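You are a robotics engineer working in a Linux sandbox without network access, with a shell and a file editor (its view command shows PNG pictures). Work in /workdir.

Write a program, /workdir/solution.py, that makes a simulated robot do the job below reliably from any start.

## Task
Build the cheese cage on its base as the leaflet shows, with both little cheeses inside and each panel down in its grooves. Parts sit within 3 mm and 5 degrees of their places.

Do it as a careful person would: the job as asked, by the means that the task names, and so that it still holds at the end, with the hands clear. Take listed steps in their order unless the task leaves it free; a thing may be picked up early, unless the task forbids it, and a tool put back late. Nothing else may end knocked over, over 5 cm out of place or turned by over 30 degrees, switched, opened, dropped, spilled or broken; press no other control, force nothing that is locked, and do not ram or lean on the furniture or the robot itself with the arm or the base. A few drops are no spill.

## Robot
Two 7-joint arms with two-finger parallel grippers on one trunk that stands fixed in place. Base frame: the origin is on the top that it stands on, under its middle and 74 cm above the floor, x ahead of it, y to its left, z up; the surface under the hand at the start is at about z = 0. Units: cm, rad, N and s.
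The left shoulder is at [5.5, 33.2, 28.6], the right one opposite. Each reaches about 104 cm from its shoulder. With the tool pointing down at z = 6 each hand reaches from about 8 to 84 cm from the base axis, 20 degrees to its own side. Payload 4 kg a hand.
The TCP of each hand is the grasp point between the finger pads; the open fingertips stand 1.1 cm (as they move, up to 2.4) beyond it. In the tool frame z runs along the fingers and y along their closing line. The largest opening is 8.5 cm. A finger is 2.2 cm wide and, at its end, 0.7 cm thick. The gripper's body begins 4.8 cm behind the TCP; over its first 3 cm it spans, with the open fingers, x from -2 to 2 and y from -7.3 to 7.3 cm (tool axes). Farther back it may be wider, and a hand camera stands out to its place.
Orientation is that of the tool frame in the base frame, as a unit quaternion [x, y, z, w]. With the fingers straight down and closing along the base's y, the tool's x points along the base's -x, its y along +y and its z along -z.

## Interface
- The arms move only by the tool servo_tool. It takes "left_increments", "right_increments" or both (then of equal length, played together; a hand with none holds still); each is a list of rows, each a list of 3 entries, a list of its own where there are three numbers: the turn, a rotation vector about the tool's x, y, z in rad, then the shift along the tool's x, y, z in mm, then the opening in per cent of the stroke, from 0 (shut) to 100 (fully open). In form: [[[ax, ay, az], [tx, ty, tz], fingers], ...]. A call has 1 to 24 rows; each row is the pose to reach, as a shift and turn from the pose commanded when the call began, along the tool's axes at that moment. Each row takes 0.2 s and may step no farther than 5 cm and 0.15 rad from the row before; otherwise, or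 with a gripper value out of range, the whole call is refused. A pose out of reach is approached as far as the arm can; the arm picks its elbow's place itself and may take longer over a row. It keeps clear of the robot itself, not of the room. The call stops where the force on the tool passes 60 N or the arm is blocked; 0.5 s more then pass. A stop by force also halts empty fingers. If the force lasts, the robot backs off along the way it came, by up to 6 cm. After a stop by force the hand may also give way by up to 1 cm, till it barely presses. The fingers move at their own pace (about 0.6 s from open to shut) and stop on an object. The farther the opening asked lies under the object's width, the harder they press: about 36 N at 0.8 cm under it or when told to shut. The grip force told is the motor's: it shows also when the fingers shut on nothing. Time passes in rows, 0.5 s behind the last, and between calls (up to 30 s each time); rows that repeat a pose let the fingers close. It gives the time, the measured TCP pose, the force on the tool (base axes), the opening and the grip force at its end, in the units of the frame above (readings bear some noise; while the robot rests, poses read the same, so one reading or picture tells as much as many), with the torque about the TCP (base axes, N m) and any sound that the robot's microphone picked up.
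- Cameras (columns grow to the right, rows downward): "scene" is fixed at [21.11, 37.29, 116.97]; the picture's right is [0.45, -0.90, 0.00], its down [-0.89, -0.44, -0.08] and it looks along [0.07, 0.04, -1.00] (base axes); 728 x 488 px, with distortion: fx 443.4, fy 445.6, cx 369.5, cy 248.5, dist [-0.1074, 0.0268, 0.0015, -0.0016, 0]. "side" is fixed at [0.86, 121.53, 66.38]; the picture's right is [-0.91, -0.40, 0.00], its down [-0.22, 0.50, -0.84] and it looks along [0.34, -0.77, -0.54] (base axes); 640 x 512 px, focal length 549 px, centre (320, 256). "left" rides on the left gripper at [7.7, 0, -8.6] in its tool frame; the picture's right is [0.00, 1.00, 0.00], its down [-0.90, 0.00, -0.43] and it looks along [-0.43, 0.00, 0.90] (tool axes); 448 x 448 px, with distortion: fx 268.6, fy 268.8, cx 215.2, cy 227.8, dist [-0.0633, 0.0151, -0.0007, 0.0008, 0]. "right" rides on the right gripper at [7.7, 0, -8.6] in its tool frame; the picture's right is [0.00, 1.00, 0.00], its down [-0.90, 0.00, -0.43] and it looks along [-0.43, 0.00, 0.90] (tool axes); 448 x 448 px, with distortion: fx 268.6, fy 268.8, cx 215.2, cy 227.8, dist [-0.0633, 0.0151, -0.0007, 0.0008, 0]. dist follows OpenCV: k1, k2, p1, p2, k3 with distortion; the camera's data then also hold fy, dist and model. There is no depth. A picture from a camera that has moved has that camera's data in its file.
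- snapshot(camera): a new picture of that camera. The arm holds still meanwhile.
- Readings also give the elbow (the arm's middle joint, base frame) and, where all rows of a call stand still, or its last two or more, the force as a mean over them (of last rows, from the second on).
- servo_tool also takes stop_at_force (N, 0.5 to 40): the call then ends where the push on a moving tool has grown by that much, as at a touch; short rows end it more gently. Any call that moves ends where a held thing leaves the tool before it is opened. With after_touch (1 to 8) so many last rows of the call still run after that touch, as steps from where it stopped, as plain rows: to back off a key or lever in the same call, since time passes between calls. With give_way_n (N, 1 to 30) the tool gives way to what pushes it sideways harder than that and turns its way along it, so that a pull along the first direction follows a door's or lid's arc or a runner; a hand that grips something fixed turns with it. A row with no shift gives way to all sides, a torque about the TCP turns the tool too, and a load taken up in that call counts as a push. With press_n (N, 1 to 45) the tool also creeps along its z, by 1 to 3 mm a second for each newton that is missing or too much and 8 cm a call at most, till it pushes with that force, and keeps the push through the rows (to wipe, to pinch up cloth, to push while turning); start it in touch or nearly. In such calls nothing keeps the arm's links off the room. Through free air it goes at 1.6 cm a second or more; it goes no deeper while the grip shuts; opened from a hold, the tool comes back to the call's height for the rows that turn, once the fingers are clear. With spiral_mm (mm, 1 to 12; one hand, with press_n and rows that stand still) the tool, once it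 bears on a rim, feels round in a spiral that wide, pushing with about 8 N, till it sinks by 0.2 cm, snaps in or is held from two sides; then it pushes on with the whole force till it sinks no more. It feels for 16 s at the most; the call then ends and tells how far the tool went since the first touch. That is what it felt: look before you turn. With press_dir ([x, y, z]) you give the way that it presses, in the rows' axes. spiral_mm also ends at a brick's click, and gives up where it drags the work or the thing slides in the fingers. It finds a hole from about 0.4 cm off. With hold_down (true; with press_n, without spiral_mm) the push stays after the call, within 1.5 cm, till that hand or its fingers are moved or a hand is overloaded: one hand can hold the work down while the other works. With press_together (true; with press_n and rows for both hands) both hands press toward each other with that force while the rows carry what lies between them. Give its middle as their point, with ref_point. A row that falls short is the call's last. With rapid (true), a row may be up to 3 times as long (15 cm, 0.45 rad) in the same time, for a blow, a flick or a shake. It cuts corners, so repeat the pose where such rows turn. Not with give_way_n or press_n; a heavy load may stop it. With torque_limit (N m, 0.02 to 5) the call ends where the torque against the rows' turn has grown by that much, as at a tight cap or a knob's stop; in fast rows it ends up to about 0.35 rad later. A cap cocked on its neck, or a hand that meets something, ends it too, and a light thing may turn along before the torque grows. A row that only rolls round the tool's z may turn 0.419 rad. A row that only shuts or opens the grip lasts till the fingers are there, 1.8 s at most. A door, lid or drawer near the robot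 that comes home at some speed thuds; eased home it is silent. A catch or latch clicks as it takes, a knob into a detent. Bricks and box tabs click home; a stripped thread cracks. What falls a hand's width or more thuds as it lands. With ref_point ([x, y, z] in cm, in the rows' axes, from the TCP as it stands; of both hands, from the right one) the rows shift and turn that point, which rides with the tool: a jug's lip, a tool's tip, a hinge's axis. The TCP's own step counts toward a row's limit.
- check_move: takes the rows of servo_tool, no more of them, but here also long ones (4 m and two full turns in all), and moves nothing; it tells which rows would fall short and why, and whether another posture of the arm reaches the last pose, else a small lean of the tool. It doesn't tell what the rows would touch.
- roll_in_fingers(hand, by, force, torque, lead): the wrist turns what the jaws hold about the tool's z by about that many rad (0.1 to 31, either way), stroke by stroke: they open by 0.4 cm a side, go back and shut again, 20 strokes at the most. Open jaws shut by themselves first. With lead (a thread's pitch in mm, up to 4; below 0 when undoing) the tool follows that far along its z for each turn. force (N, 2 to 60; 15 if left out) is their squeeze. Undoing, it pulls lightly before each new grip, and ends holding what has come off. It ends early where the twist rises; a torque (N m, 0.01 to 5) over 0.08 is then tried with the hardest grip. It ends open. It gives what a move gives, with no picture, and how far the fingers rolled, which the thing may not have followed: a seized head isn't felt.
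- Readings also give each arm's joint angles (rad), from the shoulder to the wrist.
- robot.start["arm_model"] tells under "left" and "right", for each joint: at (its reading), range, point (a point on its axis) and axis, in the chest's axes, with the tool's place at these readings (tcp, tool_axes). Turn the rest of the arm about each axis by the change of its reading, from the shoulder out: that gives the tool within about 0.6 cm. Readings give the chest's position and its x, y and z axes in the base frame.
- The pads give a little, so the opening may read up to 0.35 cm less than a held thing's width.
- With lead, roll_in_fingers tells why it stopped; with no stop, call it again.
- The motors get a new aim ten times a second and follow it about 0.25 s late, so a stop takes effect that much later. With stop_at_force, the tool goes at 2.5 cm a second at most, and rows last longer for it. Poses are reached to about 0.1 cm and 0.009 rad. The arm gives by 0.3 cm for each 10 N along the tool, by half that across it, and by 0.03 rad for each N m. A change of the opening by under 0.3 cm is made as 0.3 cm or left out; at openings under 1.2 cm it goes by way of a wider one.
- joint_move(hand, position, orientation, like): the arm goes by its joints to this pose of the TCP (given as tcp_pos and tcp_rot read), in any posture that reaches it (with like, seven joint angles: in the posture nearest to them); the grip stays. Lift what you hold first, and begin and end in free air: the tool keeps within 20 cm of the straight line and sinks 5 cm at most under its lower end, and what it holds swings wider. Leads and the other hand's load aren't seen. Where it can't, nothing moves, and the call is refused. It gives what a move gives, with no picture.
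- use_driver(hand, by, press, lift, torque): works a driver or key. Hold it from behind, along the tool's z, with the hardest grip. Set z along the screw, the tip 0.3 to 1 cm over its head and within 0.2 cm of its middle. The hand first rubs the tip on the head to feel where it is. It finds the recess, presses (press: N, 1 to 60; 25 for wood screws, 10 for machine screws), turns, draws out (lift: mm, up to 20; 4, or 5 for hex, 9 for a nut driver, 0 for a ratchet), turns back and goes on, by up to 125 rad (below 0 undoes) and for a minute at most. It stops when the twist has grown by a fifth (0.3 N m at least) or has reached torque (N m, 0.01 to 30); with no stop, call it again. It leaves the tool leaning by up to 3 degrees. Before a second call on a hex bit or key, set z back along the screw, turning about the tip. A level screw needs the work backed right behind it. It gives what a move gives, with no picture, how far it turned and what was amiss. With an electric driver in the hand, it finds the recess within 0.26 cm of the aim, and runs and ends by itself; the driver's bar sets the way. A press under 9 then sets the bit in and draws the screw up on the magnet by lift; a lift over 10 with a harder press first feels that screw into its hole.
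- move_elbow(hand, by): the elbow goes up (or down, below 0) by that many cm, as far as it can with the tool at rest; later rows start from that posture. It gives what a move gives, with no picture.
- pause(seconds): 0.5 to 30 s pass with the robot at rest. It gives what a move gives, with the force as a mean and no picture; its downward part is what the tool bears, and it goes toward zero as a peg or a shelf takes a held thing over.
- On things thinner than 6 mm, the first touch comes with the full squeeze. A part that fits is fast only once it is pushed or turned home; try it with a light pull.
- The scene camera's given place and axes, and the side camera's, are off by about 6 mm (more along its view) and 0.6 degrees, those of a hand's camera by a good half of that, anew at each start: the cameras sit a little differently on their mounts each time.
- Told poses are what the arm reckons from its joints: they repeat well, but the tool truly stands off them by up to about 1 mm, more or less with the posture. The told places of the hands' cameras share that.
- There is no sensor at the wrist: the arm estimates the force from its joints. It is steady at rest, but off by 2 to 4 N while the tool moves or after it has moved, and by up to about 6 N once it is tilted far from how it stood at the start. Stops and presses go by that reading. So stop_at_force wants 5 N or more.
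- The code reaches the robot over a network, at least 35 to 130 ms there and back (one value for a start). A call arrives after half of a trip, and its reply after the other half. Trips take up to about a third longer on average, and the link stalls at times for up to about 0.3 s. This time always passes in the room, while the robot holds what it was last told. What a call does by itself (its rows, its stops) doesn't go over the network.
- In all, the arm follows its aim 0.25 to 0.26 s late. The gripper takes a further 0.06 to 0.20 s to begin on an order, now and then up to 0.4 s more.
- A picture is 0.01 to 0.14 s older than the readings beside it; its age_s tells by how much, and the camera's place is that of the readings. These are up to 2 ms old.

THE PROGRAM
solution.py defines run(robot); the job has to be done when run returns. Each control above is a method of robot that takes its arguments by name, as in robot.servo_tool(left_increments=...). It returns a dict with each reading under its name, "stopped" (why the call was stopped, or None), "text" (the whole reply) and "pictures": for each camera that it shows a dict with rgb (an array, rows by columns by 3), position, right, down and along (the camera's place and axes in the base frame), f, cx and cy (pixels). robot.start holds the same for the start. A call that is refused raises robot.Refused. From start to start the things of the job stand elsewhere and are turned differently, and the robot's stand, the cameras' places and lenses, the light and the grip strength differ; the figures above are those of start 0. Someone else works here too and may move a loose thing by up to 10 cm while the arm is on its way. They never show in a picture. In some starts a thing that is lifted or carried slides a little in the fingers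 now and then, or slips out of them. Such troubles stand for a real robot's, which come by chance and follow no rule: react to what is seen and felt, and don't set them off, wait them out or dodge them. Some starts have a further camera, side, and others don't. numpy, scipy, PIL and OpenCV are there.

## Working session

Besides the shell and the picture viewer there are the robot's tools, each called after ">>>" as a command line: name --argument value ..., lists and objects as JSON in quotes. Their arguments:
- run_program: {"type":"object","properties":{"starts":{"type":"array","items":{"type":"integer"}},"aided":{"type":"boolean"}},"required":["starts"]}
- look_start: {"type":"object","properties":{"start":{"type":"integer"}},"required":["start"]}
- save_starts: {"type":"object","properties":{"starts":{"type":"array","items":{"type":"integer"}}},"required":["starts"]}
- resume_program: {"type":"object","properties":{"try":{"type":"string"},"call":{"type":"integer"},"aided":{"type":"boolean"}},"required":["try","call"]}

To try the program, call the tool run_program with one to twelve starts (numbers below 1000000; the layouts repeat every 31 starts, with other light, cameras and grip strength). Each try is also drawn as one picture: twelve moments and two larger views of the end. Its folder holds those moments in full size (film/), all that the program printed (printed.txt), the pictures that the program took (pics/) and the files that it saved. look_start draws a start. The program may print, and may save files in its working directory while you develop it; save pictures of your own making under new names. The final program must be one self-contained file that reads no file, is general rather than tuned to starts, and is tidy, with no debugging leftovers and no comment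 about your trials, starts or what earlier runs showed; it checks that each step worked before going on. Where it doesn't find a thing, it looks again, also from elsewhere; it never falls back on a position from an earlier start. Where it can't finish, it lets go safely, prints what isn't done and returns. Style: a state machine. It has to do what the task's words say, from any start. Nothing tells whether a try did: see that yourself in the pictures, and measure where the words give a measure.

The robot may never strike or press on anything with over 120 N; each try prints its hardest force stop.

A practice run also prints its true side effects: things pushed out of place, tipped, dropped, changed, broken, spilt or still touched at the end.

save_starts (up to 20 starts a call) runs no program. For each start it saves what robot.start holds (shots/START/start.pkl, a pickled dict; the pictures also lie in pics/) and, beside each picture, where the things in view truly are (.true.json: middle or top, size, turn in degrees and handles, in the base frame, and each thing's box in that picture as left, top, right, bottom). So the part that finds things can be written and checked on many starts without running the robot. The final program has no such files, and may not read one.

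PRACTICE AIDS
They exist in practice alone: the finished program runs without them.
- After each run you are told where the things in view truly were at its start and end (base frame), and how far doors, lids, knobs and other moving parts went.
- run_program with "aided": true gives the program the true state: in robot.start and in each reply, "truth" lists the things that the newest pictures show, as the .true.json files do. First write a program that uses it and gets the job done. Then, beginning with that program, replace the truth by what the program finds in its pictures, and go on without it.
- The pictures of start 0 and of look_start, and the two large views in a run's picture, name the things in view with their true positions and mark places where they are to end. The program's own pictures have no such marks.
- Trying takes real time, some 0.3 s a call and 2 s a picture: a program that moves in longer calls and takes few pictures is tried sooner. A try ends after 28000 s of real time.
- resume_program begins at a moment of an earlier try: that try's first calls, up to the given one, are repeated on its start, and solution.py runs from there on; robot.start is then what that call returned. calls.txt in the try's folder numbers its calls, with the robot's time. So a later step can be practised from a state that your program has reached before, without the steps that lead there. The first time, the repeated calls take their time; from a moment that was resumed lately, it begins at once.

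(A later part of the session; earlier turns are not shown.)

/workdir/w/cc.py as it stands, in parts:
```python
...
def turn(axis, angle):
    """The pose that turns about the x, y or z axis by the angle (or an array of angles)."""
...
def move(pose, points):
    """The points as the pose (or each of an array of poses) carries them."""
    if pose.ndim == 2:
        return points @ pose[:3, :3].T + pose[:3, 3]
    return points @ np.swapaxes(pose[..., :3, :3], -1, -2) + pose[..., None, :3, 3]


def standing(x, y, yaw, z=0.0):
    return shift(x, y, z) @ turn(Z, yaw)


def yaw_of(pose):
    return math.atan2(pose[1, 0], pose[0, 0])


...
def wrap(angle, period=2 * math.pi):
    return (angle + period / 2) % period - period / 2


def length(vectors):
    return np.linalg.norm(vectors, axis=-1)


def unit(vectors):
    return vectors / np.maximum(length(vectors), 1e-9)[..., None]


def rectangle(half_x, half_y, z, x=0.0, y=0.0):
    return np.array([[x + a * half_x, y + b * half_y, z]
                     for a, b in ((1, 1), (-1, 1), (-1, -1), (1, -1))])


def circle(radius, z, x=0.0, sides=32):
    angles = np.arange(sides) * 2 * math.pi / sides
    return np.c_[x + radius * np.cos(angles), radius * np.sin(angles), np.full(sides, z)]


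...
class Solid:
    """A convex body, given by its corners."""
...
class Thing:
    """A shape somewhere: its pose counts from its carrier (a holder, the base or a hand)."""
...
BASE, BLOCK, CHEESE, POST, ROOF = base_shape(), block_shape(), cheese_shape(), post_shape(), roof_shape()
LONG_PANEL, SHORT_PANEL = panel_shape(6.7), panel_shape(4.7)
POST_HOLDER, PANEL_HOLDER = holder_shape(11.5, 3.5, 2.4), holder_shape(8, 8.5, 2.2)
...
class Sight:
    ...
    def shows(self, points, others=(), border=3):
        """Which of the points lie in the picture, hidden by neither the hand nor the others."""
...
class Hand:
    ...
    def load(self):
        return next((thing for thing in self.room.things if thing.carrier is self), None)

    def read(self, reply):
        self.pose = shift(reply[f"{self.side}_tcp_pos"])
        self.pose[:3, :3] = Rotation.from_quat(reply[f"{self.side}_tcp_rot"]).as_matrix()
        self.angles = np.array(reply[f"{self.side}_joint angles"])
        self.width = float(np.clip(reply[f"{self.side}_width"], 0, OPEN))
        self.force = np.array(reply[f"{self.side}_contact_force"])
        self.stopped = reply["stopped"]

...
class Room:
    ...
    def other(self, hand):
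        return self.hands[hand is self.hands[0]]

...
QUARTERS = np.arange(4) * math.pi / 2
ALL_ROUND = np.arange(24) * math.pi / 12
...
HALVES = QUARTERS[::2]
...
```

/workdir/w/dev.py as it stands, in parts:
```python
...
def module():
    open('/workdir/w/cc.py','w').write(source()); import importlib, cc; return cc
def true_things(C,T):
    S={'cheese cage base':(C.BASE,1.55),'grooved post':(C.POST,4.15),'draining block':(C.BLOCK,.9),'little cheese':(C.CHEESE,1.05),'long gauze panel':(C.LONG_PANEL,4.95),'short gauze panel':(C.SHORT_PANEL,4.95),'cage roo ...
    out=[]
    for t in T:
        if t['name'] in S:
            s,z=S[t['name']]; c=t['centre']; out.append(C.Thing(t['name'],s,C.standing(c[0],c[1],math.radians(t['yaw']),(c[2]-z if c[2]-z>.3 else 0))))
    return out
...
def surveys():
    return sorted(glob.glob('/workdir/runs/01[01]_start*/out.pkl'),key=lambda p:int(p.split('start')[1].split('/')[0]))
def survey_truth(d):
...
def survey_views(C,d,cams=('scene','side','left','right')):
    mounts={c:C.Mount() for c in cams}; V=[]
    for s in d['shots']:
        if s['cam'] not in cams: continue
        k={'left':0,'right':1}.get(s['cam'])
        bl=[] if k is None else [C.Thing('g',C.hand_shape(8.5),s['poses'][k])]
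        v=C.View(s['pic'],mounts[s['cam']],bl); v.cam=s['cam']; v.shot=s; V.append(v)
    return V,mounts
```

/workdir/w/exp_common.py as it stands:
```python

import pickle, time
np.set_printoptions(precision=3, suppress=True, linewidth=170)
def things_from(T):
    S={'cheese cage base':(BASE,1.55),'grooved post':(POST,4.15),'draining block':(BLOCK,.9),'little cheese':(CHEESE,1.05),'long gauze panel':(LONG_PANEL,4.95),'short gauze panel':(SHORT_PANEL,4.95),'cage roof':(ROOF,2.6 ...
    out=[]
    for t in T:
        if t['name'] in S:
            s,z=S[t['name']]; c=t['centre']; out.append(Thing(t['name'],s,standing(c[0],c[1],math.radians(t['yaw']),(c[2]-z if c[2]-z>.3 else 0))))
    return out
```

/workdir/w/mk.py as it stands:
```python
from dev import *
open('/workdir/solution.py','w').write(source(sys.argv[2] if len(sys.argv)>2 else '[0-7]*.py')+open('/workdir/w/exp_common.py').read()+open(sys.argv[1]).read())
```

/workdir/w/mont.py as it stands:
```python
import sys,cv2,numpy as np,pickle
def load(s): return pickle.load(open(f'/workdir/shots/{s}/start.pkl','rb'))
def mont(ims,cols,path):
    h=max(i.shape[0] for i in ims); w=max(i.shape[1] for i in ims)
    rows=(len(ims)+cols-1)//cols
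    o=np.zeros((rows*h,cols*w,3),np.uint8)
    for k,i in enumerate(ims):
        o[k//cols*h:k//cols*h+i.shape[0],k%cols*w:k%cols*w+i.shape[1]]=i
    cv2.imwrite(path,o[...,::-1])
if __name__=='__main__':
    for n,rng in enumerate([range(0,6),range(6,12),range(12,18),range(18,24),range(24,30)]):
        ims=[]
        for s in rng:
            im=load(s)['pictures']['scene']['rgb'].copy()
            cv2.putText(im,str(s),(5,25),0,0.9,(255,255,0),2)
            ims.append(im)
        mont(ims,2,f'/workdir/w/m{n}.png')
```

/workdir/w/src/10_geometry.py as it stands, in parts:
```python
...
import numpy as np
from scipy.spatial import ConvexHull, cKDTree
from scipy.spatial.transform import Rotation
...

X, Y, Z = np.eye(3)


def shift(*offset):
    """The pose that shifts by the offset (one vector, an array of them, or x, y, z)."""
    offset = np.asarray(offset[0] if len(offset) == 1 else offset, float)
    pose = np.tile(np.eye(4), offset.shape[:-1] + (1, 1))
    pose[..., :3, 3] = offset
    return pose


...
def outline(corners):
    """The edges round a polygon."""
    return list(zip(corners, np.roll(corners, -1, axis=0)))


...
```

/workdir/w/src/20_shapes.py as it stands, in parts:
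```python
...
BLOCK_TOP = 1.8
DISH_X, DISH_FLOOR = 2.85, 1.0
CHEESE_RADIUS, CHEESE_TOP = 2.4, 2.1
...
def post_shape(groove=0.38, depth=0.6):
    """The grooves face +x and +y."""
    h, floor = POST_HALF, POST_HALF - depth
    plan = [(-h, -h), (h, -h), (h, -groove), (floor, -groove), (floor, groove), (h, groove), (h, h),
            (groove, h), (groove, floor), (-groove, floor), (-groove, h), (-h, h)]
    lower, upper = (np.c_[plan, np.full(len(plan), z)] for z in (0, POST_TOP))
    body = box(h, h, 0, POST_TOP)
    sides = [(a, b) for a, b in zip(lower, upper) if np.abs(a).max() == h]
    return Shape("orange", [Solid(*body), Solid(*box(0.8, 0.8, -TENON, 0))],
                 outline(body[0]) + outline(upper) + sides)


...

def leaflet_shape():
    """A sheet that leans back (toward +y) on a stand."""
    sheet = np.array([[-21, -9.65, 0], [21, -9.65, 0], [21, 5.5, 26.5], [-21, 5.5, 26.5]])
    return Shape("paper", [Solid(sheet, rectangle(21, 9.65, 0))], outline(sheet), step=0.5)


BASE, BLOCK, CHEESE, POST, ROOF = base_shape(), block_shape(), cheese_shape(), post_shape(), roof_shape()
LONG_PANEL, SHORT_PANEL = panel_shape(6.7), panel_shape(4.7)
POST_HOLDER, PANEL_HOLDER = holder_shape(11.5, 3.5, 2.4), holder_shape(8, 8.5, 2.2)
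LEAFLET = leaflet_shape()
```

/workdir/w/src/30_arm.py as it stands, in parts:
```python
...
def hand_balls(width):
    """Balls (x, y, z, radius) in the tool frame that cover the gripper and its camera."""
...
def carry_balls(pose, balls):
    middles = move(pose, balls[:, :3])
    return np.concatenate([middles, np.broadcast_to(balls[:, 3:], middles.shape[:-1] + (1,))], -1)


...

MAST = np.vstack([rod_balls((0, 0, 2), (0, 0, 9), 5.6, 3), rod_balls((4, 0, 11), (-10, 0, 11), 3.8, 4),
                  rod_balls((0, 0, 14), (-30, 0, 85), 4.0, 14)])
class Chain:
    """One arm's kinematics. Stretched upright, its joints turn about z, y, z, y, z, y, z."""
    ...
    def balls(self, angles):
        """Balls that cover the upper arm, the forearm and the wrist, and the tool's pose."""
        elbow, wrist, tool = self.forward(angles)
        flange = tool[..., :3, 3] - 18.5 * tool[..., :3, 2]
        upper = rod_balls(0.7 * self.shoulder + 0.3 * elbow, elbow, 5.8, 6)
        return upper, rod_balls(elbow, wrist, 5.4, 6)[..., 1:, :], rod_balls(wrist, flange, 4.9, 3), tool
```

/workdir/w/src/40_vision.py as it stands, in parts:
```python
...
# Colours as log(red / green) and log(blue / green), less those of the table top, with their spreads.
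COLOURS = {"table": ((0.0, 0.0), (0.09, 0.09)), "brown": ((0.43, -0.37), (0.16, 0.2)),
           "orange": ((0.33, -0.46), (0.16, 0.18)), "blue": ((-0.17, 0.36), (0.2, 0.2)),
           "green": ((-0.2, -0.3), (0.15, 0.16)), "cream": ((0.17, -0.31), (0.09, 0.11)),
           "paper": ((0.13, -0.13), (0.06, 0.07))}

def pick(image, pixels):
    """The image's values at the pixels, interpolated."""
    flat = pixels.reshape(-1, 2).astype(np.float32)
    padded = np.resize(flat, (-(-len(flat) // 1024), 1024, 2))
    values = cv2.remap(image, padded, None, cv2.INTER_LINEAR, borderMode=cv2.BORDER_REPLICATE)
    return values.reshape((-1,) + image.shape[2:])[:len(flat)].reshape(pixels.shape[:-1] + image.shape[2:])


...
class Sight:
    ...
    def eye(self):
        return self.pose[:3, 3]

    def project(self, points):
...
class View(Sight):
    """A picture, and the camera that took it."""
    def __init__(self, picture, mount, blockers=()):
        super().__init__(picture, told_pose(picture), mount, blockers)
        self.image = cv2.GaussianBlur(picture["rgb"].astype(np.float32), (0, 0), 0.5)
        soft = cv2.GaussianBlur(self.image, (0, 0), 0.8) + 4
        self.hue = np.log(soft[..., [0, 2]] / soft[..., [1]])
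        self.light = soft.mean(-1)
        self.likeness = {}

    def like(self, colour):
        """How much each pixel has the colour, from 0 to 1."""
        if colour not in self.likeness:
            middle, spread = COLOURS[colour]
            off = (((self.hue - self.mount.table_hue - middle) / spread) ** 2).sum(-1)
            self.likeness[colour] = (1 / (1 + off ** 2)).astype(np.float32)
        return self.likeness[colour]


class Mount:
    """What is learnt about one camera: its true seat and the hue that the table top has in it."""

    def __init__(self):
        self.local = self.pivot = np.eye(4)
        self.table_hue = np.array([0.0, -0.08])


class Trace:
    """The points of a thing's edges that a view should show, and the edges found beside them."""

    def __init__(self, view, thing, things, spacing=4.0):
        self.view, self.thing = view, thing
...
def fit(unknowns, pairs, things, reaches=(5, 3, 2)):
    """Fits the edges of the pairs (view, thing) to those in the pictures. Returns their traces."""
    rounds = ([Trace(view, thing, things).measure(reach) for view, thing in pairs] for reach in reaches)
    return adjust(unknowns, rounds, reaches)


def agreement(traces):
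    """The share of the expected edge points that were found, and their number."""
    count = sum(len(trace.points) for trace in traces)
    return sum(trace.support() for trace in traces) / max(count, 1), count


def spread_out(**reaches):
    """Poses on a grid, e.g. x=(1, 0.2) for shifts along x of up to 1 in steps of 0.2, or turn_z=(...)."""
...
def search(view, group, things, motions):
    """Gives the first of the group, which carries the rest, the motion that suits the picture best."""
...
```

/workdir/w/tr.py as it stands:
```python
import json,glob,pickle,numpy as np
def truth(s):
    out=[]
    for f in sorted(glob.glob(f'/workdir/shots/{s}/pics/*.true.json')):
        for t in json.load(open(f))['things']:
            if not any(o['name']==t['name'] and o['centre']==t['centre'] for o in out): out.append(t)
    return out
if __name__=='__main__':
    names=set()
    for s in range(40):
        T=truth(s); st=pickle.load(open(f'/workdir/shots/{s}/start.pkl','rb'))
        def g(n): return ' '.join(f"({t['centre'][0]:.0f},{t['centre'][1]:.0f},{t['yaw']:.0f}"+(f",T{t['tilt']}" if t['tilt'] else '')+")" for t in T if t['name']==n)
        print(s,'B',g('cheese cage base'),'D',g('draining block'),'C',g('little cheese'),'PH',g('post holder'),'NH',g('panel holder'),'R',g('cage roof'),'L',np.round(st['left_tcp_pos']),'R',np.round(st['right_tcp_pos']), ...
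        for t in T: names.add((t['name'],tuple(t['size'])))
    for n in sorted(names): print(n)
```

```bash
cd /workdir/w; python3 - <<'E'
import re
p='src/40_vision.py'; s=open(p).read()
s=s.replace('''COLOURS = {"table": ((0.0, 0.0), (0.09, 0.09)), "brown": ((0.43, -0.37), (0.16, 0.2)),
           "orange": ((0.33, -0.46), (0.16, 0.18)), "blue": ((-0.17, 0.36), (0.2, 0.2)),
           "green": ((-0.2, -0.3), (0.15, 0.16)), "cream": ((0.17, -0.31), (0.09, 0.11)),
           "paper": ((0.13, -0.13), (0.06, 0.07))}''','''COLOURS = {"table": ((0.0, 0.0), (0.07, 0.08)), "wood": ((0.38, -0.4), (0.15, 0.2)),
           "blue": ((-0.15, 0.35), (0.17, 0.19)), "green": ((-0.19, -0.3), (0.15, 0.16)),
           "cream": ((0.16, -0.29), (0.09, 0.1))}''')
s=s.replace('''        return self.likeness[colour]

''','''        return self.likeness[colour]

    @functools.cached_property
    def clear(self):
        """1 at the pixels that the robot and its load leave free, else 0."""
        u, v = np.meshgrid(*(np.arange(2, size, 4.0) for size in self.size))
        focal = self.lens["f"], self.lens.get("fy", self.lens["f"])
        bent = np.dstack([u - self.lens["cx"], v - self.lens["cy"]]).reshape(-1, 1, 2) / focal
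        rays = cv2.undistortPoints(bent, np.eye(3), np.array(self.lens.get("dist", np.zeros(5)), float))
        points = move(self.pose, 200 * np.c_[rays[:, 0], np.ones(len(rays))])
        free = np.all([np.isinf(thing.hit(self.eye, points, 0.2)) for thing in self.blockers], axis=0)
        free = cv2.erode(free.reshape(u.shape).astype(np.float32), np.ones((3, 3)), borderValue=0)
        return cv2.resize(free, tuple(self.size), interpolation=cv2.INTER_NEAREST)

''')
s=s.replace('''        self.table_hue = np.array([0.0, -0.08])
''','''        self.table_hue = np.array([0.0, -0.07])

    def learn_hue(self, views):
        """Takes the commonest greyish hue in the views for that of the table top."""
        hues = np.vstack([view.hue[(view.light > 70) & (view.clear > 0)][::7] for view in views])
        counts, reds, blues = np.histogram2d(*hues.T, bins=24, range=[(-0.12, 0.12), (-0.19, 0.05)])
        red, blue = np.unravel_index(cv2.GaussianBlur(counts, (0, 0), 1.5).argmax(), counts.shape)
        self.table_hue = np.array([reds[red], blues[blue]]) + 0.005
''')
open(p,'w').write(s)
p='src/20_shapes.py'; s=open(p).read()
s=s.replace('"brown"','"wood"').replace('"orange"','"wood"').replace("2.85, 1.0","2.85, 1.25")
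i=s.index('def leaflet_shape'); j=s.index('BASE, BLOCK, CHEESE, POST, ROOF =')
s=s[:i]+s[j:]; s=s.replace("LEAFLET = leaflet_shape()\n","")
open(p,'w').write(s)
p='src/30_arm.py'; s=open(p).read()
s=s.replace('''MAST = np''','''class Balls:
    """Balls that hide what lies behind them."""

    def __init__(self, balls):
        self.middles, self.radii = balls[:, :3], balls[:, 3]

    def hit(self, eye, points, grow=0.0):
        along = unit(points - eye) @ (self.middles - eye).T
        through = (length(self.middles - eye) ** 2 - along ** 2 < (self.radii + grow) ** 2) & (along > 0)
        return np.where(through, along, np.inf).min(-1) / length(points - eye)


MAST = np''')
open(p,'w').write(s)
s=open('dev.py').read()
s=s.replace(",'leaflet':(C.LEAFLET,13.3)}","}")
s=s.replace('''        v=C.View(s['pic'],mounts''','''        balls=[C.MAST]
        for j,ch in enumerate(chains):
            *links,tool=ch.balls(s['angles'][j]); balls+=links+[ch.column]+([] if j==k else [C.carry_balls(tool,C.hand_balls(8.5))])
        bl.append(C.Balls(np.vstack(balls)))
        v=C.View(s['pic'],mounts''')
s=s.replace('''    mounts={c:C.Mount() for c in cams}; V=[]''','''    mounts={c:C.Mount() for c in cams}; V=[]
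    chains=[C.Chain(d['start']['arm_model'][h],d['start']['chest position']) for h in ('left','right')]''')
s=s.replace('''    return V,mounts''','''    for c,m in mounts.items():
        vs=[v for v in V if v.cam==c]
        if vs: m.learn_hue(vs)
    return V,mounts''')
open('dev.py','w').write(s)
s=open('exp_common.py').read(); s=s.replace(",'leaflet':(LEAFLET,13.3)}","}"); open('exp_common.py','w').write(s)
E
cat > src/50_finding.py <<'E'

# ----------------------------------------------------------------------------- finding things

CELL = 0.5
FIELD = np.stack(np.meshgrid(np.arange(-25, 120, CELL), np.arange(-90, 120, CELL), indexing="ij"), -1)
TALLEST = 28.0


def field_at(height):
    return np.dstack([FIELD, np.full(FIELD.shape[:2], height)])


def from_above(views, colours, height):
    """How much the views show one of the colours at that height, for each cell of the field."""
    points = field_at(height)
    total, weights = 0.0, 0.01
    for view in views:
        pixels = view.project(points)
        weight = pick(view.clear, pixels) * unit(view.eye - points)[..., 2] ** 4
        total = total + weight * pick(np.max([view.like(colour) for colour in colours], axis=0), pixels)
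        weights = weights + weight
    return (total / weights).astype(np.float32)
E
cat > t8.py <<'E'
from dev import *
import time
C=module()
ims=[]
for p in surveys()[int(sys.argv[1]):int(sys.argv[2])]:
    d=pickle.load(open(p,'rb')); V,M=survey_views(C,d,('scene','left','right'))
    t=time.time()
    tab=C.from_above(V,['table'],0); wood=C.from_above(V,['wood'],1.5); g=C.from_above(V,['green'],1.5); b=C.from_above(V,['blue'],1.2); c=C.from_above(V,['cream'],1.5)
    print(time.time()-t)
    im=np.dstack([wood+c,g+c,b])*255+tab[...,None]*90
    free=np.zeros(tab.shape)
    for v in V:
        k=int(v.lens['f']*0.012)*2+1
        m=cv2.erode(((v.like('table')>.5)*v.clear).astype(np.float32),np.ones((k,k)))
        free+=C.pick(m,v.project(C.field_at(0)))
    ims+= [np.clip(im,0,255).astype(np.uint8)[::-1,::-1].copy(),np.dstack([np.clip(np.sqrt(free)*120,0,255)]*3).astype(np.uint8)[::-1,::-1].copy()]
mont(ims,4,'a.png')
E
python3 t8.py 0 8
```

```text
0.6042261123657227
0.5847721099853516
0.5934393405914307
0.5955970287322998
0.6056771278381348
0.5949225425720215
0.5990085601806641
0.596388578414917
```

View /workdir/w/a.png

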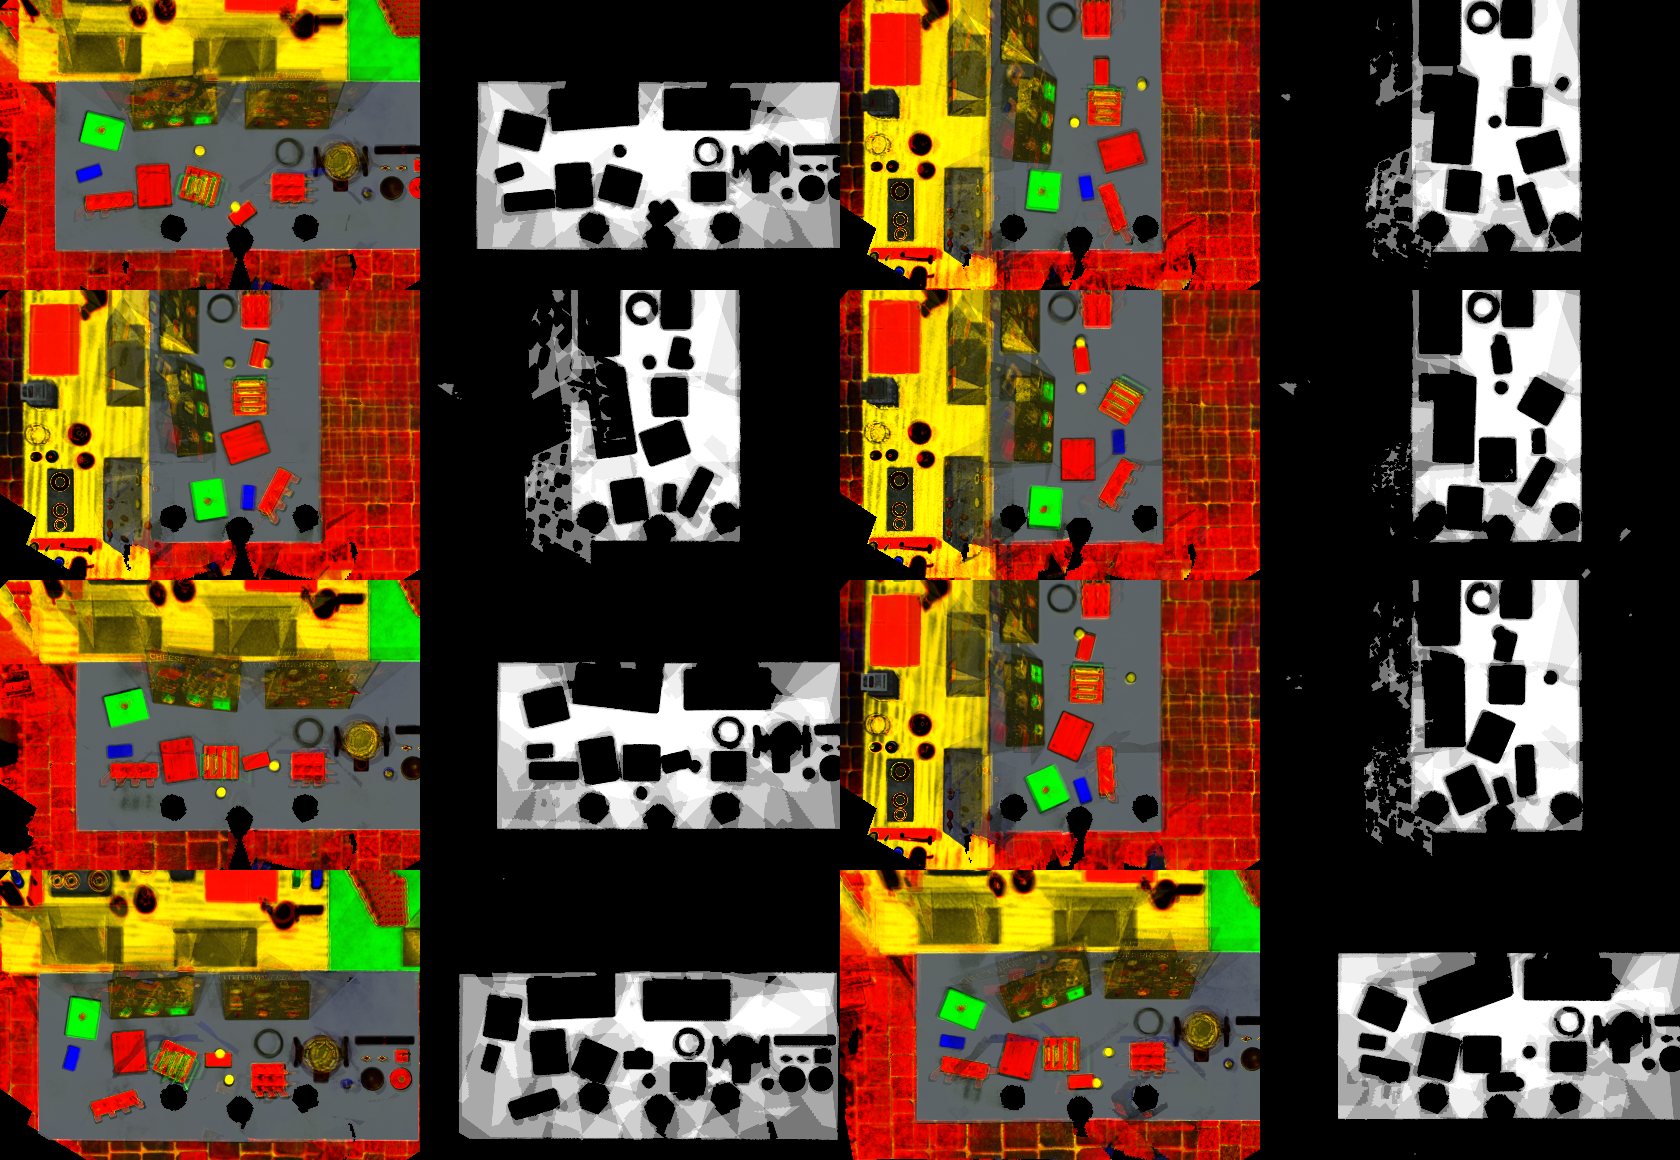

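```bash
cd /workdir/w; cat > t9.py <<'E'
from dev import *
C=module()
S=[];W=[];TB=[]
for p in surveys():
    d=pickle.load(open(p,'rb')); T=true_things(C,survey_truth(d))
    V,M=survey_views(C,d,('scene','left','right'))
    for v in V:
        for t in T:
            if t.shape is C.CHEESE: pts=C.circle(.4,2.1,sides=4); L=S
            elif t.shape is C.BASE: pts=C.rectangle(4,5.5,2.6); L=W
            else: continue
            w=C.move(t.pose,pts); ok=v.shows(w,[o for o in T if o is not t],border=8)
            if ok.sum()<4 or v.cam=='scene' and L is S: continue
            px=v.project(w[ok]); L.append(np.r_[np.median(C.pick(v.hue,px)-v.mount.table_hue,0),np.median(C.pick(v.image,px),0)])
for a in (S,W):
    a=np.array(a); a=a[np.argsort(a[:,3])]
    for part in np.array_split(a,12 if a is S else 9): print(np.median(part,0).round(2), part[:,:2].min(0), part[:,:2].max(0))
    print()
E
python3 t9.py
```

```text
[  0.2   -0.32 155.42 121.12  81.48] [ 0.085 -0.36 ] [0.223 0.026]
[  0.19  -0.31 179.84 152.66 104.94] [ 0.179 -0.337] [ 0.195 -0.289]
[  0.18  -0.29 192.82 165.24 113.68] [ 0.173 -0.296] [ 0.189 -0.284]
[  0.17  -0.29 203.79 173.92 121.33] [ 0.155 -0.31 ] [ 0.191 -0.249]
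[  0.17  -0.29 216.82 179.16 124.41] [ 0.166 -0.299] [ 0.182 -0.274]
[  0.16  -0.28 226.69 189.32 133.64] [ 0.158 -0.304] [ 0.185 -0.261]
[  0.16  -0.28 234.02 197.72 141.6 ] [ 0.113 -0.295] [ 0.174 -0.24 ]
[  0.14  -0.27 238.64 210.6  152.01] [ 0.1   -0.291] [ 0.174 -0.229]
[  0.02  -0.2  254.07 244.33 185.76] [ 0.007 -0.264] [ 0.125 -0.124]

[  0.41  -0.34 108.35  74.42  45.56] [ 0.377 -0.412] [ 0.443 -0.291]
[  0.43  -0.35 121.85  80.39  54.06] [ 0.377 -0.361] [ 0.43  -0.268]
[  0.39  -0.3  129.03  86.07  56.68] [ 0.36  -0.344] [ 0.416 -0.26 ]
[  0.4   -0.36 138.48  88.47  60.27] [ 0.381 -0.367] [ 0.442 -0.277]
[  0.4   -0.32 140.95  94.79  63.  ] [ 0.37  -0.336] [ 0.406 -0.283]
[  0.38  -0.29 147.99 101.88  68.09] [ 0.347 -0.298] [ 0.387 -0.265]
[  0.36  -0.28 173.69 115.28  80.99] [ 0.354 -0.309] [ 0.376 -0.267]
[  0.37  -0.31 179.12 123.04  83.9 ] [ 0.357 -0.319] [ 0.372 -0.288]
[  0.35  -0.3  202.08 142.05 100.13] [ 0.337 -0.337] [ 0.369 -0.263]
```

```bash
cd /workdir/w; python3 - <<'E'
p='src/40_vision.py'; s=open(p).read()
s=s.replace('''            off = (((self.hue - self.mount.table_hue - middle) / spread) ** 2).sum(-1)
''','''            clipped = np.clip((self.image[..., :1] - 244) / 10, 0, 1)
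            expected = (self.mount.table_hue + middle) * (1 - clipped * (0.85, 0.3))
            off = (((self.hue - expected) / spread) ** 2).sum(-1)
''')
open(p,'w').write(s)
E
cat >> src/50_finding.py <<'E'


def outline_scores(picture, shape):
    """How well the shape's footprint fills the bright parts of a picture of the field, and at which yaw."""
    plan = Solid(*(np.c_[shape.corners[:, :2], np.full(len(shape.corners), z)] for z in (-9, 9)))
    steps = np.arange(-14, 14.1, CELL)
    spots = np.stack(np.meshgrid(steps, steps, [0.0], indexing="ij"), -1)[:, :, 0]
    yaws = np.arange(1 if shape is CHEESE else 36) * math.pi / 36
    scores = []
    for yaw in yaws:
        distance = plan.distance(move(turn(Z, -yaw), spots))
        inside, ring = distance < -0.2, (distance > 0.3) & (distance < 2)
        scores.append(cv2.filter2D(picture, -1, inside / inside.sum() - ring / ring.sum()))
    return np.max(scores, axis=0), yaws[np.argmax(scores, axis=0)]


def peaks(scores, yaws, count):
    """The best places in the field, as (score, pose)."""
    scores = scores.copy()
    for _ in range(count):
        cell = np.unravel_index(scores.argmax(), scores.shape)
        yield scores[cell], standing(*FIELD[cell], yaws[cell])
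        scores[length(FIELD - FIELD[cell]) < 4] = -1


def table_top(views):
    """The cells within the outline of the table."""
    bare = cv2.morphologyEx(np.uint8(from_above(views, ["table"], 0) > 0.7), cv2.MORPH_OPEN, np.ones((5, 5)))
    outlines = cv2.findContours(bare, cv2.RETR_EXTERNAL, cv2.CHAIN_APPROX_SIMPLE)[0]
    large = [points for points in outlines if cv2.contourArea(points) * CELL ** 2 > 150]
    return cv2.fillConvexPoly(0 * bare, cv2.convexHull(np.vstack(large)), 1) > 0
E
cat > t10.py <<'E'
from dev import *
import time
C=module(); ims=[]
for p in surveys():
    d=pickle.load(open(p,'rb')); V,M=survey_views(C,d,('scene','left','right')); T=true_things(C,survey_truth(d))
    top=C.table_top(V); print(p.split('/')[3])
    taken=~top
    for shape,cols,h,n in ((C.ROOF,['green'],1.4,1),(C.BLOCK,['blue'],1.2,1),(C.BASE,['wood'],1.5,1),(C.POST_HOLDER,['wood'],1.5,1),(C.PANEL_HOLDER,['wood','green'],1.5,1),(C.CHEESE,['cream'],1.5,2)):
        pic=C.from_above(V,cols,h)*~taken
        sc,yw=C.outline_scores(pic,shape)
        if shape is C.PANEL_HOLDER:
            sc=sc+np.minimum(3*cv2.blur(C.from_above(V,['green'],7)*~taken,(24,24)),.4)-.4
        line='   %-7s'%[t.name for t in T if t.shape is shape][0][:7]
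        for k,(s,pose) in enumerate(C.peaks(sc,yw,n+2)):
            t=min([t for t in T if t.shape is shape],key=lambda t:C.length(t.pose[:2,3]-pose[:2,3])); e=C.length(t.pose[:2,3]-pose[:2,3])
            line+=' | %.2f '%s+('OK %.1f %.0f'%(e,math.degrees(C.wrap(C.yaw_of(pose)-C.yaw_of(t.pose),math.pi))) if e<2 else '(%.0f)'%e)
            if k<n: taken=taken|(C.Thing('',shape,pose).distance(C.field_at(1))<.3)
        print(line)
    ims.append((np.dstack([top*80+taken*60]*3)+C.from_above(V,['table'],0)[...,None]*(0,100,0)).astype(np.uint8)[::-2,::-2].copy())
mont(ims,4,'a.png')
E
python3 t10.py
```

```text
010_start93
   cage ro | 0.87 OK 0.2 -1 | 0.51 (4) | 0.51 (4)
   drainin | 0.85 OK 0.3 2 | 0.47 (4) | 0.45 (4)
   cheese  | 0.80 OK 0.1 1 | 0.65 (68) | 0.51 (4)
   post ho | 0.77 OK 0.4 -1 | 0.59 (4) | 0.58 (4)
   panel h | 0.44 OK 0.1 0 | 0.32 (4) | 0.32 (44)
   little  | 0.84 OK 0.6 36 | 0.80 OK 0.3 -76 | 0.22 (30) | 0.21 (29)
010_start94
   cage ro | 0.83 OK 0.3 1 | 0.52 (4) | 0.48 (4)
   drainin | 0.82 OK 0.2 1 | 0.45 (4) | 0.44 (4)
   cheese  | 0.81 OK 0.3 0 | 0.58 (67) | 0.51 (4)
   post ho | 0.75 OK 0.6 1 | 0.59 (4) | 0.54 (5)
   panel h | 0.39 OK 0.6 -88 | 0.28 (3) | 0.24 (44)
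   little  | 0.87 OK 0.2 -81 | 0.64 OK 0.2 35 | 0.35 (40) | 0.22 (19)
011_start97
   cage ro | 0.83 OK 0.7 1 | 0.50 (4) | 0.50 (4)
   drainin | 0.78 OK 0.5 -1 | 0.42 (4) | 0.39 (4)
   cheese  | 0.80 OK 0.6 1 | 0.62 (66) | 0.52 (5)
   post ho | 0.71 OK 0.8 -3 | 0.52 (4) | 0.51 (5)
   panel h | 0.30 (43) | 0.27 OK 1.1 89 | 0.25 (3)
   little  | 0.48 OK 0.6 -9 | 0.45 (26) | 0.43 OK 0.9 0 | 0.29 (12)
011_start98
   cage ro | 0.80 OK 0.7 -1 | 0.53 (4) | 0.50 (4)
   drainin | 0.50 OK 0.5 2 | 0.29 (4) | 0.26 (4)
   cheese  | 0.85 OK 0.7 0 | 0.62 (75) | 0.54 (4)
   post ho | 0.75 OK 0.4 0 | 0.57 (4) | 0.56 (4)
   panel h | 0.52 OK 0.3 0 | 0.29 (48) | 0.29 (4)
   little  | 0.85 OK 0.7 88 | 0.77 OK 0.6 60 | 0.37 (25) | 0.26 (31)
011_start99
   cage ro | 0.87 OK 0.1 2 | 0.50 (4) | 0.50 (4)
   drainin | 0.66 OK 0.2 1 | 0.39 (4) | 0.35 (4)
   cheese  | 0.81 OK 0.1 1 | 0.60 (66) | 0.54 (21)
   post ho | 0.76 OK 0.2 0 | 0.56 (4) | 0.56 (4)
   panel h | 0.51 OK 0.0 0 | 0.35 (4) | 0.27 (44)
   little  | 0.91 OK 0.2 44 | 0.87 OK 0.5 -24 | 0.24 (57) | 0.21 (53)
011_start100
   cage ro | 0.81 OK 0.1 1 | 0.47 (4) | 0.46 (4)
   drainin | 0.81 OK 0.5 1 | 0.45 (4) | 0.41 (4)
   cheese  | 0.88 OK 0.5 -2 | 0.63 (68) | 0.54 (4)
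   post ho | 0.74 OK 0.1 2 | 0.59 (4) | 0.53 (4)
   panel h | 0.34 OK 1.1 -88 | 0.30 (42) | 0.27 (3)
   little  | 0.82 OK 0.3 -52 | 0.73 OK 0.2 -69 | 0.21 (52) | 0.20 (26)
011_start105
   cage ro | 0.85 OK 0.7 -1 | 0.52 (4) | 0.49 (4)
   drainin | 0.86 OK 0.5 1 | 0.45 (4) | 0.45 (4)
   cheese  | 0.78 OK 0.0 0 | 0.62 (71) | 0.48 (4)
   post ho | 0.80 OK 0.4 -2 | 0.59 (4) | 0.59 (5)
   panel h | 0.47 OK 0.6 -1 | 0.36 (4) | 0.29 (3)
   little  | 0.89 OK 0.1 79 | 0.86 OK 0.4 85 | 0.19 (51) | 0.16 (31)
011_start112
   cage ro | 0.82 OK 0.3 2 | 0.49 (4) | 0.48 (4)
   drainin | 0.67 OK 0.4 -1 | 0.41 (4) | 0.29 (4)
   cheese  | 0.80 OK 0.2 -1 | 0.62 (64) | 0.54 (4)
   post ho | 0.71 OK 0.1 1 | 0.50 (4) | 0.50 (58)
   panel h | 0.43 (3) | 0.33 OK 1.5 -90 | 0.26 (43)
   little  | 0.79 OK 0.6 -67 | 0.79 OK 0.8 -12 | 0.22 (60) | 0.19 (46)
011_start117
   cage ro | 0.72 OK 0.5 1 | 0.47 (4) | 0.40 (4)
   drainin | 0.75 OK 0.3 1 | 0.45 (4) | 0.35 (4)
   cheese  | 0.76 OK 0.2 4 | 0.64 (67) | 0.50 (4)
   post ho | 0.82 OK 0.3 -1 | 0.64 (4) | 0.62 (5)
   panel h | 0.51 OK 0.4 0 | 0.41 (4) | 0.34 (4)
   little  | 0.79 OK 0.1 -87 | 0.72 OK 0.3 -26 | 0.22 (31) | 0.18 (50)
011_start120
   cage ro | 0.79 OK 0.4 -1 | 0.48 (4) | 0.46 (4)
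   drainin | 0.54 OK 0.6 1 | 0.30 (5) | 0.27 (4)
   cheese  | 0.80 OK 0.2 -1 | 0.63 (66) | 0.50 (65)
   post ho | 0.81 OK 0.6 -3 | 0.60 (5) | 0.59 (4)
   panel h | 0.36 OK 0.6 -1 | 0.31 (43) | 0.24 (3)
   little  | 0.87 OK 0.5 67 | 0.83 OK 0.4 0 | 0.16 (41) | 0.15 (44)
011_start121
   cage ro | 0.87 OK 0.4 0 | 0.51 (4) | 0.49 (5)
   drainin | 0.86 OK 0.3 1 | 0.50 (4) | 0.44 (4)
   cheese  | 0.85 OK 0.5 2 | 0.63 (67) | 0.54 (4)
   post ho | 0.82 OK 0.2 -1 | 0.67 (4) | 0.61 (4)
   panel h | 0.52 OK 0.3 -3 | 0.33 (44) | 0.29 (4)
   little  | 0.79 OK 0.5 -78 | 0.61 OK 0.1 -84 | 0.33 (44) | 0.25 (42)
011_start123
   cage ro | 0.82 OK 0.0 -2 | 0.51 (4) | 0.47 (4)
   drainin | 0.81 OK 0.4 -2 | 0.50 (4) | 0.43 (4)
   cheese  | 0.78 OK 0.4 -2 | 0.57 (66) | 0.50 (4)
   post ho | 0.75 OK 0.1 -1 | 0.59 (4) | 0.55 (4)
   panel h | 0.35 OK 0.8 -88 | 0.31 (3) | 0.22 (46)
   little  | 0.74 OK 0.6 54 | 0.69 OK 0.4 -68 | 0.30 (36) | 0.19 (13)
```

```bash
cd /workdir/w; cat > src/50_finding.py <<'E'

# ----------------------------------------------------------------------------- finding things

CELL = 0.5
FIELD = np.stack(np.meshgrid(np.arange(-25, 120, CELL), np.arange(-90, 120, CELL), indexing="ij"), -1)
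ON_TABLE = (0.4, 0.4, 0, 0, 0, 0.05)
TALLEST = 28.0


def field_at(height):
    return np.dstack([FIELD, np.full(FIELD.shape[:2], height)])


def group_of(thing, things):
    """The thing with all that it carries."""
    return [thing] + [other for other in things if other.carrier is thing]


def locate(view, thing, things, reach, swing):
    """Refits a thing that stands on the table, with all that it carries. Returns their agreement."""
    group = group_of(thing, things)
    step = 2.5 * length(thing.middle - view.eye) / view.lens["f"]
    turns = {} if thing.shape is CHEESE else {"turn_z": (swing, step / thing.shape.radius)}
    search(view, group, things, spread_out(x=(reach, step), y=(reach, step), **turns))
    return agreement(fit([(thing, ON_TABLE)], [(view, member) for member in group], things))


def best_views(views, thing, things, count):
    """The views that show the thing best."""
    points = move(thing.pose, thing.shape.points[::3])
    others = [other for other in things if other not in group_of(thing, things)]
    merits = [view.shows(points, others).mean() ** 2 * view.lens["f"] / length(view.eye - thing.middle)
              * unit(view.eye - thing.middle)[2] for view in views]
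    return [views[k] for k in np.argsort(merits)[::-1][:count] if merits[k] > 0.4 * max(merits)]


def footprint(shape):
    return Solid(*(np.c_[shape.corners[:, :2], np.full(len(shape.corners), z)] for z in (-50, 50)))


def covered(things, margin):
    """The cells of the field that lie under the things, or that near to them."""
    cells = np.zeros(FIELD.shape[:2], np.uint8)
    for thing in things:
        corners = (move(thing.pose, thing.shape.corners)[:, :2] - FIELD[0, 0]) / CELL
        cv2.fillConvexPoly(cells, cv2.convexHull(corners[:, ::-1].round().astype(np.int32)), 1)
    return distance_transform_edt(1 - cells) * CELL <= margin


class Chart:
    """The table from above, as a number of views show it together."""

    def __init__(self, views):
        self.views = views
        self.bare = self.colour("table", 0)
        self.votes = np.sum([pick(view.bare, view.project(field_at(0))) for view in views], axis=0)
        self.stood_on = 1 - np.max([pick(view.like("table") * view.clear, view.project(field_at(1)))
                                    for view in views], axis=0)

    def colour(self, colour, height):
        """How much the views show the colour at that height, for each cell of the field."""
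        points = field_at(height)
        total, weights = 0.0, 0.01
        for view in self.views:
            pixels = view.project(points)
            weight = pick(view.clear * (1 - 0.7 * view.clipped), pixels) * unit(view.eye - points)[..., 2] ** 4
            total, weights = total + weight * pick(view.like(colour), pixels), weights + weight
        return (total / weights).astype(np.float32)

    def table_top(self):
        """The cells within the table's outline."""
        bare = cv2.morphologyEx(np.uint8((self.bare > 0.6) & (self.votes > 1.5)), cv2.MORPH_OPEN, np.ones((5, 5)))
        outlines = cv2.findContours(bare, cv2.RETR_EXTERNAL, cv2.CHAIN_APPROX_SIMPLE)[0]
        large = [points for points in outlines if cv2.contourArea(points) * CELL ** 2 > 150]
        if not large:
            return bare >= 0
        return cv2.fillConvexPoly(0 * bare, cv2.convexHull(np.vstack(large)), 1) > 0

    def candidates(self, shape, free, count=3):
        """The likeliest poses for the shape among the free cells, with their scores."""
        picture = 0.7 * self.colour(shape.colour, 1.5) + 0.3 * self.stood_on
        if shape is PANEL_HOLDER:
            picture = 0.3 * self.colour(shape.colour, 1.5) + 0.7 * self.stood_on
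        picture, plan = picture * free, footprint(shape)
        steps = np.arange(-14, 14.1, CELL)
        spots = np.stack(np.meshgrid(steps, steps, [0.0], indexing="ij"), -1)[:, :, 0]
        yaws = np.arange(1 if shape is CHEESE else 36) * math.pi / 36
        scores = []
        for yaw in yaws:
            distance = plan.distance(move(turn(Z, -yaw), spots))
            inside, ring = distance < -0.2, (distance > 0.3) & (distance < 2)
            scores.append(cv2.filter2D(picture, -1, inside / inside.sum() - ring / ring.sum()))
        scores, yaws = np.max(scores, axis=0), yaws[np.argmax(scores, axis=0)]
        if shape is PANEL_HOLDER:
            scores += np.minimum(8 * cv2.blur(self.colour("green", 7) * free, (24, 24)), 0.4) - 0.4
        for _ in range(count):
            cell = np.unravel_index(scores.argmax(), scores.shape)
            yield scores[cell], standing(*FIELD[cell], yaws[cell])
            scores[length(FIELD - FIELD[cell]) < max(4, 0.7 * shape.radius)] = -1

    def find(self, group, things, table):
        """Puts the first of the group where the views show it, if they do. The things are those known."""
        thing, was = group[0], group[0].local
        turns = {PANEL_HOLDER: QUARTERS, POST_HOLDER: HALVES}.get(thing.shape, [0])
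        views = [view for view in self.views if view.blockers[1:]] or self.views
        options = []
        for score, pose in self.candidates(thing.shape, table & ~covered(things, 0.3)):
            if score < 0.25 or (options and score < options[0][1] - 0.25):
                break
            for angle in turns:
                thing.local = pose @ turn(Z, angle)
                shares = []
                for view in best_views(views, thing, things + group, 3)[::-1]:
                    thing.local = pose @ turn(Z, angle)
                    shares.append(locate(view, thing, things + group, 1.4, 0.08)[0])
                options.append((score + np.mean(shares or [0]), score, thing.local))
        self.log = options
        best = max(options, key=lambda option: option[0], default=(0, 0, was))
        thing.local = best[2] if best[0] > 0.9 else was
        return best[0] > 0.9


def kit():
    """The things to be found, in groups whose first carries the rest."""
    posts, panels = Thing("post holder", POST_HOLDER), Thing("panel holder", PANEL_HOLDER)
    slots = zip((-6.6, -2.2, 2.2, 6.6), (LONG_PANEL, LONG_PANEL, SHORT_PANEL, SHORT_PANEL))
    return [[Thing("roof", ROOF)], [Thing("draining block", BLOCK)], [Thing("base", BASE)],
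            [posts] + [Thing("post", POST, shift(x, 0, 2.4), posts) for x in (-9, -3, 3, 9)],
            [panels] + [Thing("panel", shape, shift(0, y, 0.65), panels) for y, shape in slots],
            [Thing("cheese", CHEESE)], [Thing("cheese", CHEESE)]]
E
python3 - <<'E'
p='src/40_vision.py'; s=open(p).read()
s=s.replace('''            clipped = np.clip((self.image[..., :1] - 244) / 10, 0, 1)
            expected = (self.mount.table_hue + middle) * (1 - clipped * (0.85, 0.3))
''','''            expected = (self.mount.table_hue + middle) * (1 - self.clipped[..., None] * (0.85, 0.3))
''')
s=s.replace('''        self.likeness = {}
''','''        self.clipped = np.clip((self.image[..., 0] - 244) / 10, 0, 1)
        self.likeness = {}
''')
s=s.replace('''interpolation=cv2.INTER_NEAREST)
''','''interpolation=cv2.INTER_NEAREST)

    @functools.cached_property
    def bare(self):
        """1 at the pixels that surely show the bare table, else 0."""
        margin = 1 + 2 * int(0.012 * self.lens["f"])
        return cv2.erode((self.like("table") > 0.5) * self.clear, np.ones((margin, margin)))
''')
open(p,'w').write(s)
p='src/10_geometry.py'; s=open(p).read()
s=s.replace("from scipy.spatial import","from scipy.ndimage import distance_transform_edt, map_coordinates\nfrom scipy.spatial import")
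s=s.replace("X, Y, Z = np.eye(3)\n","X, Y, Z = np.eye(3)\nHALVES, QUARTERS, ALL_ROUND = (np.arange(parts) * 2 * math.pi / parts for parts in (2, 4, 24))\n")
open(p,'w').write(s)
E
cat > t10.py <<'E'
from dev import *
import time
C=module(); ims=[]
for p in surveys()[int(sys.argv[1]):int(sys.argv[2])]:
    d=pickle.load(open(p,'rb')); V,M=survey_views(C,d,('scene','left','right')); T=true_things(C,survey_truth(d))
    t0=time.time()
    ch=C.Chart(V); top=ch.table_top(); things=[]; print(p.split('/')[3])
    for g in C.kit():
        ok=ch.find(g,things,top)
        if ok: things+=g
        th=g[0]; line='  %-7s'%th.name[:7]
        if ok:
            t=min([t for t in T if t.shape is th.shape],key=lambda t:C.length(t.pose[:2,3]-th.pose[:2,3]))
            line+=' e %.1f %4.0f'%(C.length(t.pose[:2,3]-th.pose[:2,3]),0 if th.shape is C.CHEESE else math.degrees(C.wrap(C.yaw_of(th.pose)-C.yaw_of(t.pose),math.pi*(2 if th.shape is C.PANEL_HOLDER else 1))))
        else: line+=' MISSING'
        print(line,' '.join('%.2f+%.2f'%(b,a-b) for a,b,_ in ch.log))
    print('  time %.1f'%(time.time()-t0))
E
python3 t10.py 0 6 > o1.txt & python3 t10.py 6 12 > o2.txt; wait; cat o1.txt o2.txt
```

```text
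010_start93
  roof    e 0.4   -1 0.90+0.81
  drainin e 0.4   -0 0.89+0.85
  base    e 0.4   -0 0.83+0.95 0.66+0.48
  post ho e 0.2   -0 0.81+0.72 0.81+0.84
  panel h e 0.3   -0 0.78+0.71 0.78+0.39 0.78+0.90 0.78+0.47
  cheese  e 0.3    0 0.85+0.81 0.76+0.61
  cheese  e 0.1    0 0.76+0.61
  time 7.7
010_start94
  roof    e 0.3    0 0.87+0.84
  drainin e 0.1    0 0.84+0.89
  base    e 0.1    0 0.85+0.95 0.62+0.42
  post ho e 0.1    0 0.81+0.84 0.81+0.74
  panel h e 0.4    0 0.81+0.86 0.81+0.43 0.81+0.71 0.81+0.42
  cheese  e 0.3    0 0.86+0.92 0.69+0.97
  cheese  e 0.1    0 0.69+0.97
  time 7.4
011_start97
  roof    e 0.3    0 0.87+0.86
  drainin e 0.4    0 0.80+0.78
  base    e 0.4   -0 0.85+0.98 0.66+0.41
  post ho e 0.3   -0 0.78+0.80 0.78+0.89
  panel h e 0.4    0 0.78+0.79 0.78+0.43 0.78+0.66 0.78+0.48
  cheese  e 0.5    0 0.50+0.78 0.48+0.92 0.47+0.37
  cheese  e 0.4    0 0.50+0.78 0.47+0.37 0.28+0.45
  time 8.2
011_start98
  roof    e 0.6    0 0.84+0.91
  drainin e 0.4    0 0.57+0.77
  base    e 0.6    1 0.86+0.93 0.66+0.41 0.61+0.67
  post ho e 0.5    0 0.81+0.76 0.81+0.86 0.57+0.25 0.57+0.22
  panel h e 0.4    0 0.85+0.89 0.85+0.44 0.85+0.76 0.85+0.45
  cheese  e 0.8    0 0.87+0.94 0.73+0.88
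  cheese  e 0.8    0 0.73+0.88
  time 9.3
011_start99
  roof    e 0.2    0 0.89+0.86
  drainin e 0.1   -0 0.71+0.86
  base    e 0.0   -0 0.83+0.92 0.63+0.51 0.63+0.62
  post ho e 0.1   -1 0.79+0.79 0.79+0.92
  panel h e 0.1   -0 0.84+0.90 0.84+0.40 0.84+0.74 0.84+0.42
  cheese  e 0.1    0 0.93+0.94 0.86+0.74
  cheese  e 0.2    0 0.86+0.74
  time 7.4
011_start100
  roof    e 0.7    0 0.86+0.87
  drainin e 0.3   -1 0.84+0.83
  base    e 0.4   -1 0.90+0.97 0.65+0.44
  post ho e 0.3    0 0.77+0.83 0.77+0.72
  panel h e 0.4    0 0.79+0.78 0.79+0.41 0.79+0.66 0.79+0.42
  cheese  e 0.2    0 0.78+0.83 0.77+0.93
  cheese  e 0.4    0 0.78+0.83
  time 7.5
011_start105
  roof    e 0.2    1 0.88+0.74
  drainin e 0.6    0 0.89+0.82
  base    e 0.4   -0 0.81+0.83 0.65+0.51
  post ho e 0.2    0 0.82+0.76 0.82+0.88
  panel h e 0.3    1 0.69+0.72 0.69+0.51 0.69+0.83 0.69+0.54 0.45+0.37 0.45+0.49 0.45+0.38 0.45+0.46
  cheese  e 0.3    0 0.91+0.69 0.74+0.81
  cheese  e 0.5    0 0.74+0.81
  time 7.4
011_start112
  roof    e 0.5    0 0.86+0.81
  drainin e 0.4    0 0.72+0.78
  base    e 0.4    0 0.84+0.89 0.66+0.44 0.60+0.50
  post ho e 0.2    0 0.74+0.72 0.74+0.86 0.53+0.20 0.53+0.14
  panel h e 0.5    0 0.78+0.75 0.78+0.42 0.78+0.60 0.78+0.42
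  cheese  e 0.0    0 0.82+0.96 0.73+0.70
  cheese  e 0.1    0 0.73+0.70
  time 8.8
011_start117
  roof    e 0.8   -1 0.78+0.69
  drainin e 0.4    0 0.79+0.86
  base    e 0.8   -0 0.81+0.94 0.67+0.46
  post ho e 0.5    0 0.86+0.74 0.86+0.85
  panel h e 0.8   -0 0.77+0.89 0.77+0.40 0.77+0.78 0.77+0.41
  cheese  e 0.7    0 0.78+0.85 0.59+0.87
  cheese  e 1.0    0 0.59+0.87 0.35+0.64
  time 6.8
011_start120
  roof    e 0.3    0 0.83+0.83
  drainin e 0.5   -0 0.61+0.77
  base    e 0.4   -0 0.84+0.90 0.67+0.51 0.60+0.53
  post ho e 0.4   -0 0.80+0.77 0.80+0.87
  panel h e 0.4    0 0.80+0.76 0.80+0.40 0.80+0.92 0.80+0.42
  cheese  e 0.4    0 0.88+0.90 0.74+0.87
  cheese  e 0.4    0 0.74+0.87
  time 6.9
011_start121
  roof    e 0.2    0 0.90+0.49
  drainin e 0.5   -1 0.90+0.88
  base    e 0.4   -0 0.85+0.75 0.65+0.45
  post ho e 0.6    0 0.82+0.72 0.82+0.83
  panel h e 0.2   -1 0.66+0.80 0.66+0.39 0.66+0.67 0.66+0.35 0.43+0.37 0.43+0.42 0.43+0.40 0.43+0.45
  cheese  e 0.2    0 0.82+0.79 0.78+0.81
  cheese  e 0.2    0 0.78+0.81
  time 7.7
011_start123
  roof    e 0.6    0 0.85+0.94
  drainin e 0.1   -1 0.84+0.88
  base    e 0.2    0 0.82+0.96 0.63+0.47 0.59+0.68
  post ho e 0.2    0 0.79+0.89 0.79+0.77
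  panel h e 0.5    1 0.81+0.89 0.81+0.50 0.81+0.72 0.81+0.51
  cheese  e 0.2    0 0.71+1.00 0.71+0.80
  cheese  e 0.5    0 0.71+0.80
  time 8.2
```

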